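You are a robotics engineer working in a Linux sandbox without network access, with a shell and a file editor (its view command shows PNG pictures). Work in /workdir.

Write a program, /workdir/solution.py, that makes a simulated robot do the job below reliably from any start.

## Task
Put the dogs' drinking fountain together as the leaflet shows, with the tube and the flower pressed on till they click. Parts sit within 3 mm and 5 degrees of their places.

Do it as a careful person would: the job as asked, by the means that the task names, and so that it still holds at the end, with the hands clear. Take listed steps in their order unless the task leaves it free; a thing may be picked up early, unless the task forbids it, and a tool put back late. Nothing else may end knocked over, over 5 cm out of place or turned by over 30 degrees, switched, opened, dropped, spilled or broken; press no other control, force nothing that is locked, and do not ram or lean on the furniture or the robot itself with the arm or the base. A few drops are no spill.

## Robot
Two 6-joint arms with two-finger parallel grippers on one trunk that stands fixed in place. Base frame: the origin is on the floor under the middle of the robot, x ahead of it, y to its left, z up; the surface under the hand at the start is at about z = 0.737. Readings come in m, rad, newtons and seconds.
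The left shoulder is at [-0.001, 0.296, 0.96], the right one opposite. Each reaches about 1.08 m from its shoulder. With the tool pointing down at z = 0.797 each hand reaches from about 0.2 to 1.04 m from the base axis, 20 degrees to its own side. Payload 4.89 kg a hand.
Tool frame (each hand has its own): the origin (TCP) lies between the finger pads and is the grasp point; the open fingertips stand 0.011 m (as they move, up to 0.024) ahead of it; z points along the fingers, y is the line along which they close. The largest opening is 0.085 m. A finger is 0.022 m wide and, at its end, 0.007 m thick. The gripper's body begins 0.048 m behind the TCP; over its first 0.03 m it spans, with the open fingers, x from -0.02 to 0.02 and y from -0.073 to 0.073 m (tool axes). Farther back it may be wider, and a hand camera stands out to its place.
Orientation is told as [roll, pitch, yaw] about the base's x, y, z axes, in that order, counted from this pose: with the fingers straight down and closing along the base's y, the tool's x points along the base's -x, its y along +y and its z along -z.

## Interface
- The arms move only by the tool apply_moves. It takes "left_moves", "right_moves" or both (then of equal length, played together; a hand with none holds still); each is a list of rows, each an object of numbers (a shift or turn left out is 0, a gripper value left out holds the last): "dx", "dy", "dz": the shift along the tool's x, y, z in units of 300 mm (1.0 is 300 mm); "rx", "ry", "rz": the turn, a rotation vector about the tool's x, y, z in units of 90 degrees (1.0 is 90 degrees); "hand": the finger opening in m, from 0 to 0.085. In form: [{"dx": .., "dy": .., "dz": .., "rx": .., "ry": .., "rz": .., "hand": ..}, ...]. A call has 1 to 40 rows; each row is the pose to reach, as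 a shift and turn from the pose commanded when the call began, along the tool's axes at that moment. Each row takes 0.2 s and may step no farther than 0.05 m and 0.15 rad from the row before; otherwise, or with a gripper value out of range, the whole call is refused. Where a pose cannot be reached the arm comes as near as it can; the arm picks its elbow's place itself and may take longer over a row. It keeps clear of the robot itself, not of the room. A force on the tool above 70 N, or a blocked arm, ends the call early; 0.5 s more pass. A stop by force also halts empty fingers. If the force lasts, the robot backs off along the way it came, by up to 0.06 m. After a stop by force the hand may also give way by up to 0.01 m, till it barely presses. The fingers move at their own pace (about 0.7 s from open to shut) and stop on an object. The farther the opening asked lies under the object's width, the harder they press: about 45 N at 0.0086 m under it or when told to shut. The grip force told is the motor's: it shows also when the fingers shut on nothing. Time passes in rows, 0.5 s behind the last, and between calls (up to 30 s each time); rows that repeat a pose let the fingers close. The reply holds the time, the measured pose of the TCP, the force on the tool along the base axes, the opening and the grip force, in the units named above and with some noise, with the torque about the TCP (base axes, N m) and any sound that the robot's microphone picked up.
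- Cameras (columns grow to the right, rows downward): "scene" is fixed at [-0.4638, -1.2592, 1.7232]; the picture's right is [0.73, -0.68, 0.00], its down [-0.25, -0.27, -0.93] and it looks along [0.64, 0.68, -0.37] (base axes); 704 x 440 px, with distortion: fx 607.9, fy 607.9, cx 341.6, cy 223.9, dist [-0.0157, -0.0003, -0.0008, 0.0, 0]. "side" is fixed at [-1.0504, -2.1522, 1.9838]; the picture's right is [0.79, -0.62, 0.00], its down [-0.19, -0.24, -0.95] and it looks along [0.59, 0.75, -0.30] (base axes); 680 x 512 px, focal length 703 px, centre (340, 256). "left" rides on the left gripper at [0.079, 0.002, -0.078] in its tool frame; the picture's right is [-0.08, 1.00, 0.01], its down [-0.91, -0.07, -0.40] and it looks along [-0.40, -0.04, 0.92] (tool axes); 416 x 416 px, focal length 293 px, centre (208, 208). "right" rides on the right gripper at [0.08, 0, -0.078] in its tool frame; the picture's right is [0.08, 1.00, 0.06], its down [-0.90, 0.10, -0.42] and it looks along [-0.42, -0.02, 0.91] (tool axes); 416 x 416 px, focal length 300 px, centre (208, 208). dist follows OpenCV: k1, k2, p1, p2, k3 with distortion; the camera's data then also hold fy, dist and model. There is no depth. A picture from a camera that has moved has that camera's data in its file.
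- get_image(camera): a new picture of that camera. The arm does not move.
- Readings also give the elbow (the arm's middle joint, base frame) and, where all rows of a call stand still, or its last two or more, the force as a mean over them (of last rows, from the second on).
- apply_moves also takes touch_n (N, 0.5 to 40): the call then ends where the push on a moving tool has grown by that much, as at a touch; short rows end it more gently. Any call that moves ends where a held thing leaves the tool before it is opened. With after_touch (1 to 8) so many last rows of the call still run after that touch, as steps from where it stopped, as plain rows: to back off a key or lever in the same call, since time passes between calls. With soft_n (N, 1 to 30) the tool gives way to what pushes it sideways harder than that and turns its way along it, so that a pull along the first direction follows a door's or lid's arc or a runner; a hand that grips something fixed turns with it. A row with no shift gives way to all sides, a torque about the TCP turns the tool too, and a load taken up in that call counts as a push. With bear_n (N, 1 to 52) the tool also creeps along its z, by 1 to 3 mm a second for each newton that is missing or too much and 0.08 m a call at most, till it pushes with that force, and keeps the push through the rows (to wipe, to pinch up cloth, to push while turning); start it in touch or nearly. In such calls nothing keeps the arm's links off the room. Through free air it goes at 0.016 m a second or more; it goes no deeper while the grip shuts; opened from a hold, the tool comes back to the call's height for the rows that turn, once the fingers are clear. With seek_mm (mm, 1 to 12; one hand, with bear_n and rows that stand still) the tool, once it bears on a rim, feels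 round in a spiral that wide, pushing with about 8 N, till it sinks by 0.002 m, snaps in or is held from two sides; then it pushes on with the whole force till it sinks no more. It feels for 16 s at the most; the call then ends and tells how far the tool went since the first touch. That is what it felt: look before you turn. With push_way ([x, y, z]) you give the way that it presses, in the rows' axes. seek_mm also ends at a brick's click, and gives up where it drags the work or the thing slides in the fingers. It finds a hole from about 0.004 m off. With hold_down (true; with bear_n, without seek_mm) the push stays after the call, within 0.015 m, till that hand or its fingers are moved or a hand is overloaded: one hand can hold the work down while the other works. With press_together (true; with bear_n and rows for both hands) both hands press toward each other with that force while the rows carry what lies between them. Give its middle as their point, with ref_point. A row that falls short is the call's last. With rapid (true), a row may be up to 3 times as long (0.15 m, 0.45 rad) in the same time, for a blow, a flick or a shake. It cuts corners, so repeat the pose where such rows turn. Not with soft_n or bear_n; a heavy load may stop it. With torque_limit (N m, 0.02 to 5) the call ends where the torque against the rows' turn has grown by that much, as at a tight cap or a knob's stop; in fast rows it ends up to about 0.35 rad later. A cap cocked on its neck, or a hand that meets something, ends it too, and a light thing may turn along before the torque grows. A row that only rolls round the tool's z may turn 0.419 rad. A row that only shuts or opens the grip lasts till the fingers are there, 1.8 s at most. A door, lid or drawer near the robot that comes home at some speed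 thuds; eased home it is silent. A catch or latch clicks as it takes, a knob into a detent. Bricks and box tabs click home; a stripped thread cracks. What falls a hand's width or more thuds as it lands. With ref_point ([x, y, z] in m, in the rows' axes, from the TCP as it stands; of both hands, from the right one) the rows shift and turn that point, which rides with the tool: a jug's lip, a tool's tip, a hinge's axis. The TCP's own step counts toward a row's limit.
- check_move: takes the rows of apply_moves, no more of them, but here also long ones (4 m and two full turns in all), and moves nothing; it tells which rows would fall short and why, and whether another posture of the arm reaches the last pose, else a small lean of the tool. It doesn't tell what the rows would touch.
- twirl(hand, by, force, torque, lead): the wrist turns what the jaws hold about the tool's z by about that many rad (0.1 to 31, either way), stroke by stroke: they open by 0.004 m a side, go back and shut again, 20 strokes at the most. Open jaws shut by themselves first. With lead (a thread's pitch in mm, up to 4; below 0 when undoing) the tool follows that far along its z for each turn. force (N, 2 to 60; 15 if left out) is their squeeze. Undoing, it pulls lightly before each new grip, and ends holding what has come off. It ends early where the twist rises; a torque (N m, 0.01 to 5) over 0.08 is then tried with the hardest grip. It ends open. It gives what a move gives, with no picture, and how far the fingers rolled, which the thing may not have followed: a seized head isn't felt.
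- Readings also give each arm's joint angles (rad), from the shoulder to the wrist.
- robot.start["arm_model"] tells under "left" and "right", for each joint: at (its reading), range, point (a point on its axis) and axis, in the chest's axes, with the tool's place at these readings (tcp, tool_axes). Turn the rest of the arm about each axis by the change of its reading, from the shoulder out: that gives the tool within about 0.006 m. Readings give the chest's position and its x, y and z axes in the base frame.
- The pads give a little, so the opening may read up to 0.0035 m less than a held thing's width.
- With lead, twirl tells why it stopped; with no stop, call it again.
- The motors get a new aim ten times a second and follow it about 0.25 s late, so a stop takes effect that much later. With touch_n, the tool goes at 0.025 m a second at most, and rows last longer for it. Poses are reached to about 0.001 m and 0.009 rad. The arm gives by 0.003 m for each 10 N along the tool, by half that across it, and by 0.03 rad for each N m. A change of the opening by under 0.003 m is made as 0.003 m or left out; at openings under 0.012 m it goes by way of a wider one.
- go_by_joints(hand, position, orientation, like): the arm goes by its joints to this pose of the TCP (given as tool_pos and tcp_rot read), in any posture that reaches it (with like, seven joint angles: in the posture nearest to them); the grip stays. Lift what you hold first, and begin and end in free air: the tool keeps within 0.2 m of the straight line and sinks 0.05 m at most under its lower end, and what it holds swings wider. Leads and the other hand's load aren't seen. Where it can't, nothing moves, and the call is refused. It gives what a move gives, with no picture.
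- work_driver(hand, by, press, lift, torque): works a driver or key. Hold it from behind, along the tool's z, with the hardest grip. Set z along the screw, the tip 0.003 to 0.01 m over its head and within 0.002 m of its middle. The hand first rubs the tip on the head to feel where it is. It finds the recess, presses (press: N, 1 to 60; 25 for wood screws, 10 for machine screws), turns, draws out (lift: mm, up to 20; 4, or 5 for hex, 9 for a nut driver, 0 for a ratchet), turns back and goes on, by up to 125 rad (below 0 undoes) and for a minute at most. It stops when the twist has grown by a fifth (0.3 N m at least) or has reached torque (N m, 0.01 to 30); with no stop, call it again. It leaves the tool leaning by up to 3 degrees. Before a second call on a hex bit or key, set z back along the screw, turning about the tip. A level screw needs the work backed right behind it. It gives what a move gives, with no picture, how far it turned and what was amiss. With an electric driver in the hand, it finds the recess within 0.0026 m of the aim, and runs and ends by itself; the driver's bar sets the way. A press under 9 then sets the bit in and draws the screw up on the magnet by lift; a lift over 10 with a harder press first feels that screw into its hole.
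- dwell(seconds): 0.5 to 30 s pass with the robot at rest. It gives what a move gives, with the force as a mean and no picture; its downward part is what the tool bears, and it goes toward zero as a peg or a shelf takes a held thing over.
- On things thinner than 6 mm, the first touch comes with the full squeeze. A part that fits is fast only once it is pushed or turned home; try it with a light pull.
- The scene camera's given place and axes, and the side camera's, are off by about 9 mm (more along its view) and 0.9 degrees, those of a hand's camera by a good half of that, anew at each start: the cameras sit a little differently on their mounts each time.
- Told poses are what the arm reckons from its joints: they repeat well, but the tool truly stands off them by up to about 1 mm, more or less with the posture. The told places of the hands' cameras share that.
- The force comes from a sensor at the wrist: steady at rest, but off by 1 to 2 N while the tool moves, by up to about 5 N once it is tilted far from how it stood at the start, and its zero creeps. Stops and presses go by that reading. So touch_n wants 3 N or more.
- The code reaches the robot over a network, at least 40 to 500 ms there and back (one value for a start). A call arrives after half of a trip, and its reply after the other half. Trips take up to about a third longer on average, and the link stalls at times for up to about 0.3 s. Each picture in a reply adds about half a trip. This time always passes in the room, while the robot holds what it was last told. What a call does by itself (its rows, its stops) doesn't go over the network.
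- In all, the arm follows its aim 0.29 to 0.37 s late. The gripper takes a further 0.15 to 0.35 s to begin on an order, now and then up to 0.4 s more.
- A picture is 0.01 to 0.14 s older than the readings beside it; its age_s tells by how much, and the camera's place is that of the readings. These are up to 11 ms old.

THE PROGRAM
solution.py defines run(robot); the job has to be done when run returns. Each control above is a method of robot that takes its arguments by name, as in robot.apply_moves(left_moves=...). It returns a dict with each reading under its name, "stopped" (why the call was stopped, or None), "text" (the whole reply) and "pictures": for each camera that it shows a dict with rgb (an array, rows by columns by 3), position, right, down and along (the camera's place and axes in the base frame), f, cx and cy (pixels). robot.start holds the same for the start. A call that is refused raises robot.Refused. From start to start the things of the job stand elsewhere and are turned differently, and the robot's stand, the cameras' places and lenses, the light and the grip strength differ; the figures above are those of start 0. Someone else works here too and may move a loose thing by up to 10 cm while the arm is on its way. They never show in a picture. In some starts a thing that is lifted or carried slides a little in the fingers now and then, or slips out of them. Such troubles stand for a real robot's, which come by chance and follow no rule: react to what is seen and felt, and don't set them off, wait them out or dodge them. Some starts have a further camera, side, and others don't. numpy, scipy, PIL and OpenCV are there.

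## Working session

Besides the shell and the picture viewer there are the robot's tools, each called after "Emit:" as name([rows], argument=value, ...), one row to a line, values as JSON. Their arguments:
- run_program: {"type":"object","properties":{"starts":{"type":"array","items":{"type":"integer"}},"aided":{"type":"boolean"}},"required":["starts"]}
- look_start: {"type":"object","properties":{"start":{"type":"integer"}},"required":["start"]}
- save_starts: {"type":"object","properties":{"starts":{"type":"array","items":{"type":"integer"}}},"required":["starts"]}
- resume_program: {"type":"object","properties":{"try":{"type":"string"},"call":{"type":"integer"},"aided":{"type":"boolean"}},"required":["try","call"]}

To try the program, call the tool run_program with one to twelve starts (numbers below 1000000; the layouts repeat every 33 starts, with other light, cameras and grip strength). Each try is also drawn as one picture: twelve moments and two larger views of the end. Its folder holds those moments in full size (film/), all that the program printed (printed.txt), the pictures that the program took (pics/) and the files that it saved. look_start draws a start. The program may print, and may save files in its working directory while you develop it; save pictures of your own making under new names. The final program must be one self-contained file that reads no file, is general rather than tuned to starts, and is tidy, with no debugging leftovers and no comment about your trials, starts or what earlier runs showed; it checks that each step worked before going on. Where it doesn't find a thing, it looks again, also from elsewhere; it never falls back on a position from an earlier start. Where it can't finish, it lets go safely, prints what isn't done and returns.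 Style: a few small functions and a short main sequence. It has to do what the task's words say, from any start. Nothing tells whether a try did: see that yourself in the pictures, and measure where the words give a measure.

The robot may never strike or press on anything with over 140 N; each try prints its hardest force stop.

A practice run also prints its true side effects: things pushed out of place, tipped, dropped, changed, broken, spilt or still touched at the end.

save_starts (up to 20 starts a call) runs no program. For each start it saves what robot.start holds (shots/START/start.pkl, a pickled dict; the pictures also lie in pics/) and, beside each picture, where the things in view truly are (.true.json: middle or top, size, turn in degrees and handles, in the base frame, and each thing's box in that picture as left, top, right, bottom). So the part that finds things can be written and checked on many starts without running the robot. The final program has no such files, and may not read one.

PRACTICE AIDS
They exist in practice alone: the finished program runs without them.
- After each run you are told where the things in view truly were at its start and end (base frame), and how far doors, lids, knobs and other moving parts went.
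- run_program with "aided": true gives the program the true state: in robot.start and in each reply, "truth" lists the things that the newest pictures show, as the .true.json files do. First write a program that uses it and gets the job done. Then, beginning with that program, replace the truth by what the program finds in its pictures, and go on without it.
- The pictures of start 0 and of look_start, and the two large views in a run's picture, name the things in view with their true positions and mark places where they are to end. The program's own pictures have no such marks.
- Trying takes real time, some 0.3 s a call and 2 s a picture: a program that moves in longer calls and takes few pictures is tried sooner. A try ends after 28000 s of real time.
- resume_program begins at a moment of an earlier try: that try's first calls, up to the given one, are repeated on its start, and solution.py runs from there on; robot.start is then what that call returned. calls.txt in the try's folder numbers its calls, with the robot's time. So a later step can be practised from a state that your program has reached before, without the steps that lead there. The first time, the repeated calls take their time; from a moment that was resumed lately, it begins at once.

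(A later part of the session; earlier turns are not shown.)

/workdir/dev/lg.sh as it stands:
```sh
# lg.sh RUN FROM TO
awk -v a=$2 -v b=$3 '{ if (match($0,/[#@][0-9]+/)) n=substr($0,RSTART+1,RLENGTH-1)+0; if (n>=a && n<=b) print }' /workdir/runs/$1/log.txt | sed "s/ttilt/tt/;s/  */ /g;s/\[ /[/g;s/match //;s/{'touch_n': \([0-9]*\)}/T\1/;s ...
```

Emit:
run_program(starts=[14,21,22,24,30,31,34,38,41,49], aided=true)

```text
start 14: the program ran to its end; ended at 444 s after 214 calls; force stops 0; side effects: none; picture: runs/020_start14/film.png
truly, at the start (base frame, m): fountain basin middle [0.762, -0.154, 0.781], turned -90.0 degrees; fountain pump middle [0.767, 0.063, 0.771], turned -180.0 degrees; foam sleeve middle [0.786, 0.211, 0.761], turned 16.0 degrees; filter holder middle [0.832, -0.396, 0.763], turned -102.0 degrees; carbon cartridge middle [0.757, -0.488, 0.758], turned 112.0 degrees; drinking dish middle [0.881, 0.105, 0.765], turned -140.0 degrees; riser tube middle [0.907, -0.492, 0.79], turned -103.0 degrees; flower spout middle [0.621, -0.412, 0.755], turned -77.0 degrees; pump parts board middle [0.846, 0.111, 0.747], turned -99.0 degrees
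truly, at the end (base frame, m): fountain basin middle [0.763, -0.154, 0.781], turned -90.0 degrees; fountain pump middle [0.763, -0.154, 0.769], turned 166.0 degrees; foam sleeve middle [0.763, -0.154, 0.768], turned -29.0 degrees; filter holder middle [0.763, -0.154, 0.802], turned -72.0 degrees; carbon cartridge middle [0.763, -0.154, 0.801], turned 142.0 degrees; drinking dish middle [0.763, -0.154, 0.83], turned -155.0 degrees; riser tube middle [0.763, -0.154, 0.82], turned -62.0 degrees; flower spout middle [0.763, -0.154, 0.865], turned -149.0 degrees
[call 176] Trouble: forced drop
[call 214] The fountain is complete.

start 21: the program ran to its end; ended at 1126 s after 523 calls; force stops 0; side effects: none; picture: runs/020_start21/film.png
truly, at the start (base frame, m): fountain basin middle [0.72, -0.209, 0.782], turned -91.0 degrees; fountain pump middle [0.763, 0.003, 0.772], turned 169.0 degrees; foam sleeve middle [0.814, 0.107, 0.762], turned -12.0 degrees; filter holder middle [0.909, 0.018, 0.764], turned 80.0 degrees; carbon cartridge middle [0.67, -0.54, 0.759], turned 47.0 degrees; drinking dish middle [0.773, -0.429, 0.766], turned -7.0 degrees; riser tube middle [0.847, -0.55, 0.791], turned -61.0 degrees; flower spout middle [0.486, -0.452, 0.756], turned -177.0 degrees; spout parts board middle [0.751, -0.468, 0.751], turned -88.0 degrees; pump parts board middle [0.869, 0.023, 0.748], turned -111.0 degrees
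truly, at the end (base frame, m): fountain basin middle [0.72, -0.209, 0.782], turned -91.0 degrees; fountain pump middle [0.721, -0.209, 0.77], turned 154.0 degrees; foam sleeve middle [0.721, -0.209, 0.769], turned -27.0 degrees; filter holder middle [0.721, -0.21, 0.803], turned 65.0 degrees; carbon cartridge middle [0.72, -0.21, 0.802], turned 115.0 degrees; drinking dish middle [0.775, -0.428, 0.766], turned -4.0 degrees; riser tube middle [0.721, -0.209, 0.821], turned -38.0 degrees; flower spout middle [0.486, -0.452, 0.756], turned -177.0 degrees; spout parts board middle [0.751, -0.468, 0.751], turned -88.0 degrees; fountain leaflet middle [1.061, -0.307, 0.874], turned -97.0 degrees; poodle head middle [0.703, -0.682, 0.57], turned -102.0 degrees
[call 88] Trouble: forced drop
[call 160] Trouble: forced drop
[call 210] Trouble: the basin is not where it was; putting the drinking dish back
[call 217] Trouble: the drinking dish has to be taken anew
[call 244] Trouble: the basin is not where it was; putting the drinking dish back
[call 251] Trouble: the drinking dish has to be taken anew
[call 278] Trouble: the basin is not where it was; putting the drinking dish back
[call 285] Trouble: the drinking dish has to be taken anew
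[call 312] Trouble: the basin is not where it was; putting the drinking dish back
[call 319] Trouble: the drinking dish has to be taken anew
[call 346] Trouble: the basin is not where it was; putting the drinking dish back
[call 353] Trouble: the drinking dish has to be taken anew
[call 380] Trouble: the basin is not where it was; putting the drinking dish back
[call 387] Trouble: the drinking dish has to be taken anew
[call 414] Trouble: the basin is not where it was; putting the drinking dish back
[call 421] Trouble: the drinking dish has to be taken anew
[call 448] Trouble: the basin is not where it was; putting the drinking dish back
[call 455] Trouble: the drinking dish has to be taken anew
[call 482] Trouble: the basin is not where it was; putting the drinking dish back
[call 489] Trouble: the drinking dish has to be taken anew
[call 516] Trouble: the basin is not where it was; putting the drinking dish back
[call 523] Trouble: the drinking dish has to be taken anew
[call 523] Stopped: a step failed again and again
[call 523] Not fitted: drinking dish, flower

start 22: the program ran to its end; ended at 722 s after 326 calls; force stops 0; side effects: none; picture: runs/020_start22/film.png
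truly, at the start (base frame, m): fountain basin middle [0.856, -0.048, 0.786], turned 15.0 degrees; fountain pump middle [0.727, 0.202, 0.776], turned -70.0 degrees; foam sleeve middle [0.742, 0.283, 0.766], turned -111.0 degrees; filter holder middle [0.845, 0.202, 0.768], turned -100.0 degrees; carbon cartridge middle [0.639, -0.377, 0.755], turned -25.0 degrees; drinking dish middle [0.85, -0.286, 0.77], turned -162.0 degrees; riser tube middle [0.935, -0.374, 0.795], turned 143.0 degrees; flower spout middle [0.645, -0.237, 0.76], turned -16.0 degrees; spout parts board middle [0.84, -0.297, 0.755], turned -86.0 degrees; pump parts board middle [0.82, 0.218, 0.752], turned -87.0 degrees
truly, at the end (base frame, m): fountain basin middle [0.857, -0.048, 0.786], turned 15.0 degrees; fountain pump middle [0.856, -0.048, 0.774], turned -85.0 degrees; foam sleeve middle [0.857, -0.049, 0.773], turned 79.0 degrees; filter holder middle [0.856, -0.049, 0.807], turned -115.0 degrees; carbon cartridge middle [0.856, -0.05, 0.806], turned 5.0 degrees; drinking dish middle [0.856, -0.048, 0.835], turned -143.0 degrees; riser tube middle [0.856, -0.048, 0.825], turned 158.0 degrees; flower spout middle [0.856, -0.048, 0.87], turned -30.0 degrees
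[call 69] Trouble: forced drop
[call 95] Trouble: the fingers missed the foam sleeve
[call 120] Trouble: the fingers missed the foam sleeve
[call 146] Trouble: the fingers missed the foam sleeve
[call 270] Trouble: the drinking dish is not where it was
[call 326] The fountain is complete.

start 24: the program ran to its end; ended at 364 s after 185 calls; force stops 0; side effects: none; picture: runs/020_start24/film.png
truly, at the start (base frame, m): fountain basin middle [0.758, -0.158, 0.786], turned 165.0 degrees; fountain pump middle [0.833, 0.035, 0.776], turned -112.0 degrees; foam sleeve middle [0.82, 0.168, 0.766], turned 0.0 degrees; filter holder middle [0.946, 0.106, 0.768], turned 58.0 degrees; carbon cartridge middle [0.551, -0.38, 0.756], turned -10.0 degrees; drinking dish middle [0.839, -0.371, 0.77], turned 19.0 degrees; riser tube middle [0.889, -0.518, 0.795], turned 58.0 degrees; flower spout middle [0.72, -0.408, 0.768], turned 27.0 degrees; spout parts board middle [0.809, -0.418, 0.755], turned -81.0 degrees
truly, at the end (base frame, m): fountain basin middle [0.758, -0.158, 0.786], turned 165.0 degrees; fountain pump middle [0.758, -0.158, 0.774], turned -127.0 degrees; foam sleeve middle [0.758, -0.158, 0.773], turned -12.0 degrees; filter holder middle [0.758, -0.158, 0.807], turned 43.0 degrees; carbon cartridge middle [0.758, -0.157, 0.806], turned 21.0 degrees; drinking dish middle [0.758, -0.157, 0.835], turned 37.0 degrees; riser tube middle [0.758, -0.158, 0.826], turned 89.0 degrees; flower spout middle [0.758, -0.158, 0.871], turned 30.0 degrees
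[call 185] The fountain is complete.

start 30: the program ran to its end; ended at 492 s after 230 calls; force stops 0; side effects: none; picture: runs/020_start30/film.png
truly, at the start (base frame, m): fountain basin middle [0.751, -0.06, 0.787], turned -12.0 degrees; fountain pump middle [0.746, 0.127, 0.777], turned 107.0 degrees; foam sleeve middle [0.759, 0.287, 0.767], turned 36.0 degrees; filter holder middle [0.818, -0.282, 0.769], turned -148.0 degrees; carbon cartridge middle [0.713, -0.423, 0.764], turned 142.0 degrees; drinking dish middle [0.852, 0.196, 0.771], turned -110.0 degrees; riser tube middle [0.858, -0.386, 0.796], turned -41.0 degrees; flower spout middle [0.495, -0.232, 0.761], turned -42.0 degrees; spout parts board middle [0.791, -0.326, 0.756], turned -82.0 degrees; pump parts board middle [0.821, 0.202, 0.753], turned -94.0 degrees
truly, at the end (base frame, m): fountain basin middle [0.751, -0.06, 0.787], turned -12.0 degrees; fountain pump middle [0.751, -0.059, 0.775], turned 78.0 degrees; foam sleeve middle [0.751, -0.06, 0.774], turned 7.0 degrees; filter holder middle [0.752, -0.059, 0.808], turned -130.0 degrees; carbon cartridge middle [0.752, -0.059, 0.807], turned 166.0 degrees; drinking dish middle [0.751, -0.06, 0.836], turned -142.0 degrees; riser tube middle [0.751, -0.059, 0.826], turned -27.0 degrees; flower spout middle [0.751, -0.059, 0.871], turned -30.0 degrees
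[call 107] Trouble: the filter holder is not where it was
[call 135] Trouble: forced drop
[call 230] The fountain is complete.

start 31: the program ran to its end; ended at 782 s after 295 calls; force stops 0; side effects: none; picture: runs/020_start31/film.png
truly, at the start (base frame, m): fountain basin middle [0.822, -0.019, 0.784], turned -105.0 degrees; fountain pump middle [0.826, 0.18, 0.774], turned 71.0 degrees; foam sleeve middle [0.837, 0.323, 0.764], turned 115.0 degrees; filter holder middle [0.9, -0.235, 0.766], turned 157.0 degrees; carbon cartridge middle [0.672, -0.312, 0.754], turned 90.0 degrees; drinking dish middle [0.939, 0.24, 0.768], turned 39.0 degrees; riser tube middle [0.963, -0.315, 0.793], turned -156.0 degrees; flower spout middle [0.672, -0.229, 0.758], turned -10.0 degrees; spout parts board middle [0.884, -0.251, 0.753], turned -75.0 degrees
truly, at the end (base frame, m): fountain basin middle [0.822, -0.019, 0.784], turned -105.0 degrees; fountain pump middle [0.61, -0.054, 0.766], turned -67.0 degrees; foam sleeve middle [0.837, 0.323, 0.764], turned 115.0 degrees; filter holder middle [0.9, -0.235, 0.766], turned 157.0 degrees; carbon cartridge middle [0.672, -0.312, 0.754], turned 90.0 degrees; drinking dish middle [0.939, 0.24, 0.768], turned 39.0 degrees; riser tube middle [0.963, -0.315, 0.793], turned -156.0 degrees; flower spout middle [0.672, -0.229, 0.758], turned -10.0 degrees; spout parts board middle [0.884, -0.251, 0.753], turned -75.0 degrees; pump parts board middle [0.904, 0.246, 0.75], turned -100.0 degrees; pink gift box right front ear middle [0.802, 0.036, 0.541], turned to -0.0 degrees (shut 90.0, open 0.0); pink gift box right inner wall middle [0.843, -0.068, 0.541], turned to 0.0 degrees (shut 90.0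, open 0.0); pink gift box right outer wall middle [0.874, -0.013, 0.541], turned to -0.0 degrees (shut 90.0, open 0.0)
truly, parts that move: pink gift box right inner wall turns from 90 (shut) to 0 (open) degrees: 0 at the start, 0 to 0 on the way, 0 at the end; pink gift box right front ear turns from 90 (shut) to 0 (open) degrees: -0 at the start, -0 to -0 on the way, -0 at the end; pink gift box right outer wall turns from 90 (shut) to 0 (open) degrees: -0 at the start, -0 to -0 on the way, -0 at the end; pink gift box front wall turns from 90 (shut) to 0 (open) degrees: 0 at the start, 0 to 0 on the way, 0 at the end
[call 44] Trouble: forced drop
[call 137] Trouble: the fingers missed the pump
[call 163] Trouble: the fingers missed the pump
[call 189] Trouble: the fingers missed the pump
[call 215] Trouble: the fingers missed the pump
[call 241] Trouble: the fingers missed the pump
[call 267] Trouble: the fingers missed the pump
[call 293] Trouble: the fingers missed the pump
[call 295] Stopped: a step failed again and again
[call 295] Not fitted: pump, foam sleeve, riser tube, filter holder, cartridge, drinking dish, flower

start 34: the program ran to its end; ended at 306 s after 126 calls; force stops 0; side effects: none; picture: runs/020_start34/film.png
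truly, at the start (base frame, m): fountain basin middle [0.831, -0.219, 0.785], turned -78.0 degrees; fountain pump middle [0.718, 0.064, 0.775], turned 82.0 degrees; foam sleeve middle [0.772, 0.213, 0.765], turned -172.0 degrees; filter holder middle [0.785, -0.458, 0.767], turned -12.0 degrees; carbon cartridge middle [0.662, -0.506, 0.762], turned 36.0 degrees; drinking dish middle [0.858, 0.115, 0.769], turned -29.0 degrees; riser tube middle [0.806, -0.584, 0.794], turned -124.0 degrees; flower spout middle [0.548, -0.397, 0.759], turned -23.0 degrees; spout parts board middle [0.769, -0.461, 0.754], turned -106.0 degrees; pump parts board middle [0.836, 0.117, 0.751], turned -108.0 degrees
truly, at the end (base frame, m): fountain basin middle [0.831, -0.219, 0.785], turned -78.0 degrees; fountain pump middle [0.72, 0.063, 0.775], turned 88.0 degrees; foam sleeve middle [0.774, 0.213, 0.765], turned -172.0 degrees; filter holder middle [0.785, -0.458, 0.767], turned -12.0 degrees; carbon cartridge middle [0.662, -0.506, 0.762], turned 36.0 degrees; drinking dish middle [0.86, 0.115, 0.769], turned -29.0 degrees; riser tube middle [0.806, -0.584, 0.794], turned -124.0 degrees; flower spout middle [0.548, -0.397, 0.759], turned -23.0 degrees; spout parts board middle [0.769, -0.461, 0.754], turned -106.0 degrees; pump parts board middle [0.838, 0.117, 0.751], turned -107.0 degrees
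[call 47] Trouble: stopped in row 6 (right hand): the held thing left the tool; the commanded pose is now the measured one
[call 73] Trouble: the fingers missed the pump
[call 99] Trouble: the fingers missed the pump
[call 120] Trouble: the right arm fell short
[call 121] Trouble: the right arm fell short
[call 122] Trouble: the right arm fell short
[call 123] Trouble: the right arm fell short
[call 124] Trouble: the right arm fell short
[call 125] Trouble: the right arm fell short
[call 126] Trouble: the right arm fell short
[call 126] Stopped: a step failed again and again
[call 126] Not fitted: pump, foam sleeve, riser tube, filter holder, cartridge, drinking dish, flower

start 38: the program ran to its end; ended at 1037 s after 353 calls; force stops 0; side effects: none; picture: runs/020_start38/film.png
truly, at the start (base frame, m): fountain basin middle [0.794, -0.212, 0.772], turned 149.0 degrees; fountain pump middle [0.829, 0.062, 0.762], turned 18.0 degrees; foam sleeve middle [0.866, 0.122, 0.752], turned 34.0 degrees; filter holder middle [0.875, -0.468, 0.754], turned -88.0 degrees; carbon cartridge middle [0.746, -0.533, 0.749], turned 141.0 degrees; drinking dish middle [0.95, 0.01, 0.756], turned -64.0 degrees; riser tube middle [0.898, -0.573, 0.781], turned 50.0 degrees; flower spout middle [0.679, -0.39, 0.746], turned 38.0 degrees; spout parts board middle [0.83, -0.486, 0.741], turned -103.0 degrees
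truly, at the end (base frame, m): fountain basin middle [0.794, -0.212, 0.772], turned 149.0 degrees; fountain pump middle [0.793, -0.212, 0.76], turned -11.0 degrees; foam sleeve middle [0.793, -0.212, 0.759], turned 15.0 degrees; filter holder middle [0.88, -0.461, 0.754], turned -86.0 degrees; carbon cartridge middle [0.753, -0.53, 0.749], turned 143.0 degrees; drinking dish middle [0.95, 0.01, 0.756], turned -64.0 degrees; riser tube middle [0.912, -0.594, 0.75], turned -176.0 degrees; flower spout middle [0.679, -0.39, 0.746], turned 38.0 degrees; spout parts board middle [0.835, -0.48, 0.741], turned -101.0 degrees; fountain leaflet middle [1.12, -0.408, 0.865], turned -100.0 degrees
[call 66] Trouble: forced drop
[call 117] Trouble: forced drop
[call 151] Trouble: the fingers missed the riser tube
[call 176] Trouble: the fingers missed the riser tube
[call 201] Trouble: the fingers missed the riser tube
[call 226] Trouble: the fingers missed the riser tube
[call 251] Trouble: the fingers missed the riser tube
[call 276] Trouble: the fingers missed the riser tube
[call 301] Trouble: the fingers missed the riser tube
[call 326] Trouble: the fingers missed the riser tube
[call 351] Trouble: the fingers missed the riser tube
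[call 353] Stopped: a step failed again and again
[call 353] Not fitted: riser tube, filter holder, cartridge, drinking dish, flower

start 41: the program ran to its end; ended at 687 s after 296 calls; force stops 0; side effects: none; picture: runs/020_start41/film.png
truly, at the start (base frame, m): fountain basin middle [0.917, -0.131, 0.777], turned -21.0 degrees; fountain pump middle [0.842, 0.078, 0.767], turned 151.0 degrees; foam sleeve middle [0.887, 0.225, 0.757], turned -19.0 degrees; filter holder middle [0.878, -0.393, 0.759], turned -109.0 degrees; carbon cartridge middle [0.722, -0.456, 0.754], turned 7.0 degrees; drinking dish middle [0.985, 0.113, 0.761], turned -54.0 degrees; riser tube middle [0.862, -0.496, 0.786], turned -148.0 degrees; flower spout middle [0.642, -0.328, 0.751], turned 62.0 degrees; spout parts board middle [0.828, -0.41, 0.746], turned -119.0 degrees
truly, at the end (base frame, m): fountain basin middle [0.917, -0.131, 0.777], turned -21.0 degrees; fountain pump middle [0.857, 0.048, 0.767], turned 159.0 degrees; foam sleeve middle [0.873, 0.196, 0.757], turned -10.0 degrees; filter holder middle [0.878, -0.393, 0.759], turned -109.0 degrees; carbon cartridge middle [0.722, -0.456, 0.754], turned 7.0 degrees; drinking dish middle [0.986, 0.1, 0.761], turned -46.0 degrees; riser tube middle [0.862, -0.496, 0.786], turned -148.0 degrees; flower spout middle [0.642, -0.328, 0.751], turned 62.0 degrees; pump parts board middle [0.947, 0.119, 0.743], turned -100.0 degrees; fountain leaflet middle [1.169, -0.247, 0.87], turned -101.0 degrees
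[call 50] Trouble: the pump sits askew in the fingers; putting the pump back
[call 57] Trouble: the pump has to be taken anew
[call 81] Trouble: the fingers missed the pump
[call 109] Trouble: the fingers missed the pump
[call 135] Trouble: the fingers missed the pump
[call 162] Trouble: the fingers missed the pump
[call 188] Trouble: the fingers missed the pump
[call 215] Trouble: the fingers missed the pump
[call 241] Trouble: the fingers missed the pump
[call 268] Trouble: the fingers missed the pump
[call 294] Trouble: the fingers missed the pump
[call 296] Stopped: a step failed again and again
[call 296] Not fitted: pump, foam sleeve, riser tube, filter holder, cartridge, drinking dish, flower

start 49: the program ran to its end; ended at 876 s after 390 calls; force stops 0; side effects: fountain tray was dropped, not set down; fountain dish was dropped, not set down; picture: runs/020_start49/film.png
truly, at the start (base frame, m): fountain basin middle [0.899, -0.165, 0.771], turned -112.0 degrees; fountain pump middle [0.803, 0.085, 0.761], turned -46.0 degrees; foam sleeve middle [0.82, 0.198, 0.751], turned -35.0 degrees; filter holder middle [0.816, -0.394, 0.753], turned 81.0 degrees; carbon cartridge middle [0.536, -0.356, 0.74], turned 50.0 degrees; drinking dish middle [0.934, 0.11, 0.755], turned -41.0 degrees; riser tube middle [0.86, -0.515, 0.78], turned -7.0 degrees; flower spout middle [0.635, -0.387, 0.745], turned 6.0 degrees; spout parts board middle [0.808, -0.417, 0.74], turned -94.0 degrees
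truly, at the end (base frame, m): fountain basin middle [0.899, -0.165, 0.771], turned -111.0 degrees; fountain pump middle [0.899, -0.164, 0.759], turned -61.0 degrees; foam sleeve middle [0.899, -0.164, 0.758], turned -57.0 degrees; filter holder middle [0.899, -0.164, 0.792], turned 130.0 degrees; carbon cartridge middle [0.899, -0.164, 0.791], turned 68.0 degrees; drinking dish middle [0.899, -0.164, 0.82], turned -52.0 degrees; riser tube middle [0.899, -0.164, 0.81], turned -145.0 degrees; flower spout middle [0.899, -0.164, 0.856], turned 150.0 degrees
[call 69] Trouble: forced drop
[call 120] Trouble: forced drop
[call 149] Trouble: stopped in row 16 (right hand): the held thing left the tool; the commanded pose is now the measured one
[call 214] Trouble: stopped in row 7 (right hand): the held thing left the tool; the commanded pose is now the measured one
[call 242] Trouble: forced drop
[call 307] Trouble: forced drop
[call 354] Trouble: forced drop
[call 390] The fountain is complete.
```

```bash
cd /workdir; sh dev/lg.sh 020_start41 47 57 | cut -c1-125; sh dev/lg.sh 020_start41 58 170 | grep -E "choose|feel<pick|set_gap<pick"| cut -c1-125; echo; sh dev/lg.sh 020_start34 44 121 | grep -E "choose|feel<pick|set_gap<pick|reach"| cut -c1-125; grep -m1 "out of reach" runs/020_start34/log.txt | sed 's/.*arm can//'; echo; for s in 22 31 38; do sh dev/lg.sh 020_start$s 58 210 | grep -B2 "fingers missed" | grep "^#" | cut -c1-125; done
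```

```text
 @47 pick pump 0.24 [848.7 79.1 736.5] tilt 0.0 err [5.7 2.1 -9.5] tt 0
#48 r move<carry [844.6 78.5 882.2] [-0.2 -10.2 29.3] F [0.6 0.3 -1.4] gap 42.4 46N 
#49 r move<carry [913.3 -131.4 881.6] [-0.1 -10.4 15. ] F [0.1 0.7 -1.3] gap 42.4 46N 
 @50 check_grip pump 0.43 [911.5 -132.3 853.8] tilt 0.8 err [0.2 -0.4 -2.2] tt 0
 @50 check_grip pump 0.26 [916.7 -131.7 846.3] tilt 0.3 err [5.6 0.3 -9.7] tt 0
 @50 check_grip carry SLID col 0.87 [911.5 -132.3 853.8] tilt 0.8 err [0.2 -0.4 -2.2] tt 0
 @50 sight_fountain fountain 0.75 [917.3 -132. 736.5] tilt 0.0 err [0.3 -1. -0.5] tt 0
PRINT Trouble: the pump sits askew in the fingers; putting the pump back
#51 r move<carry [913.6 -131.1 881.2] [-0.2 -10.5 14.9] F [0.4 0.6 -0.9] gap 42.4 46N 
#52 r move<carry [845.2 78.5 882.3] [-0.1 -10.1 29.3] F [0.5 0. -1.2] gap 42.4 46N 
 @53 check_grip pump 0.50 [843.1 76.9 854.9] tilt 0.5 err [-0. -0.3 -1.1] tt 0
 @53 check_grip pump 0.28 [848.5 79.1 846.8] tilt 0.1 err [5.5 2.1 -9.2] tt 0
 @53 check_grip carry SLID col 0.87 [843.1 76.9 854.9] tilt 0.5 err [-0. -0.3 -1.1] tt 0
#54 r move<set_down [850.8 80.8 804.3] [-0.2 -9.5 29.3] F [0. 0.2 -1.1] gap 42.4 46N 
#55 r feel<set_down<bring [851.1 81.2 772. ] [-0.2 -9.5 29.3] F [0.6 0.4 0.9] gap 42.4 46N T4 TOUCH
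#56 r set_gap<let_go<set_down [851. 81.2 771.9] [-0.2 -9.5 29.3] F [0.5 0.6 0. ] gap 54.0 0N 
#57 r move<let_go [849.5 79.5 926. ] [-0.2 -9.5 29.3] F [0.5 -0.1 -0.6] gap 54.0 0N 
PRINT Trouble: the pump has to be taken anew
 @74 choose_route bring pump relay cost 263 left lean -135 gap 55 goal tilt 80
#81 l feel<pick<bring [839.7 83.2 767.9] [0.9 -45. -20.1] F [1.5 -1. 2.7] gap 55.1 0N T5 TOUCH
 @102 choose_route bring pump relay cost 271 right lean -135 gap 55 goal tilt 80
#109 r feel<pick<bring [838.4 74.2 767.9] [0.9 -45.3 -11.4] F [1.5 1.7 1. ] gap 55.1 0N T5 TOUCH
 @128 choose_route bring pump relay cost 270 left lean -135 gap 55 goal tilt 80
#135 l feel<pick<bring [837.4 62.6 767.6] [-0.9 -45.7 16.7] F [0.4 -0.4 2.2] gap 55.1 1N T5 TOUCH
 @155 choose_route bring pump relay cost 255 right lean -135 gap 55 goal tilt 80
#162 r feel<pick<bring [840.8 53.1 767.5] [-0.2 -45.9 31.4] F [2.3 1.2 0.6] gap 55.1 0N T5 TOUCH

#44 r feel<pick<bring [716.9 64.8 786.4] [-0.1 -0.3 29. ] F [0.1 -0.4 0.1] gap 61.2 0N T5 
#45 r set_gap<pick<bring [716.9 64.8 786.5] [-0.1 0.2 29. ] F [0.1 0.2 0.4] gap 42.5 46N 
 @66 choose_route bring pump relay cost 283 right lean -135 gap 55 goal tilt 80
#73 r feel<pick<bring [701.6 66.5 778.4] [-0.1 -45. -13.6] F [-0.4 0.3 1.4] gap 55.1 0N T5 TOUCH
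 @92 choose_route bring pump relay cost 298 right lean -135 gap 55 goal tilt 80
#99 r feel<pick<bring [714.7 50.1 777.6] [-0.2 -45. 76.5] F [-1.8 0.8 -1.1] gap 55.1 0N T5 TOUCH
 @118 choose_route bring pump relay cost 309 right lean -135 gap 55 goal tilt 80
#120 r move<travel [652.9 -169.7 963.3] [-22.3 -35.7 -171. ] F [-1.1 -0.7 -0.3] gap 55.1 0N right hand out of reach, approach
#121 r move<travel [652.5 -171.1 963.7] [-22.3 -35.6 -171.5] F [-1. -0.7 -0.8] gap 85.3 0N right hand out of reach, approache
: row 20 (row 20: joint 6 at its end (1 is at the shoulder); short by 0.031 m and 0.14 rad)

#94 r move<pick [827. -25. 835.3] [-6. 0.4 126.2] F [-0.3 0.5 -0.1] gap 66.4 0N 
#95 r feel<pick<bring [829.6 -23.1 804.3] [-5.6 0.4 126.2] F [0.2 0.3 0.4] gap 66.1 0N T5 TOUCH
#119 l move<pick [827.5 -24.4 835.5] [6.1 -0.8 -53.4] F [-0.9 0.3 0. ] gap 66.9 0N 
#120 l feel<pick<bring [830. -22.2 804.5] [5.9 -0.7 -53.4] F [0. 0.9 1. ] gap 66.4 0N T5 TOUCH
#145 r move<pick [826.7 -25.2 834.9] [-6.2 0.5 126. ] F [-0.7 0.2 -0.1] gap 66.1 0N 
#146 r feel<pick<bring [830.1 -23.1 804.7] [-5.9 0.5 126. ] F [-0.3 0.2 1.1] gap 66.1 0N T5 TOUCH
#136 l move<pick [662.3 -18.6 810.8] [-21.7 44.5 7.3] F [1.8 0.8 -0.9] gap 61.7 0N 
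#137 l feel<pick<bring [657.9 -22.7 805.3] [-21.6 43.7 7.7] F [1.9 0.3 -0.5] gap 61.7 0N T5 TOUCH
#162 l move<pick [662.9 -20. 810.6] [-21.9 44.3 7. ] F [2.3 0.2 -0.3] gap 61.7 0N 
#163 l feel<pick<bring [656.8 -24.1 805.7] [-21.7 44. 7.5] F [2.1 0.2 -0.4] gap 61.7 0N T5 TOUCH
#188 l move<pick [662.8 -18.4 811. ] [-22. 44.1 7.2] F [1.8 0.5 -0.6] gap 61.7 0N 
#189 l feel<pick<bring [655.5 -23.9 804.1] [-21.7 43.4 7.5] F [0.4 0.3 1.4] gap 61.7 0N T5 TOUCH
#150 r move<pick [900.8 -652.8 809.2] [16.7 25.9 -65.2] F [-1. -0.5 0.6] gap 27.5 0N head pan, tilt: [-0.265, 0.728]
#151 r feel<pick<bring [905. -629.6 771.9] [16.7 25.3 -65.2] F [-1.1 -0.6 0.6] gap 27.5 0N T5 TOUCH head pan, tilt: [-0.265, 
#175 r move<pick [884.4 -540.5 805. ] [0.1 -33.2 -73.5] F [-0.4 1.3 -0.4] gap 26.8 0N head pan, tilt: [-0.265, 0.728]
#176 r feel<pick<bring [892. -564.3 768.1] [0.2 -33.4 -73.6] F [-0.3 1. -0.9] gap 26.8 0N T5 TOUCH head pan, tilt: [-0.265, 0
#200 r move<pick [902.1 -653.8 810.1] [16.6 25.3 -64.9] F [-1.2 -0.4 0.2] gap 27.3 0N head pan, tilt: [-0.265, 0.728]
#201 r feel<pick<bring [906.8 -630.8 771.8] [16.5 25.3 -64.9] F [-1. -0.7 1.3] gap 27.3 0N T5 TOUCH head pan, tilt: [-0.265, 
```

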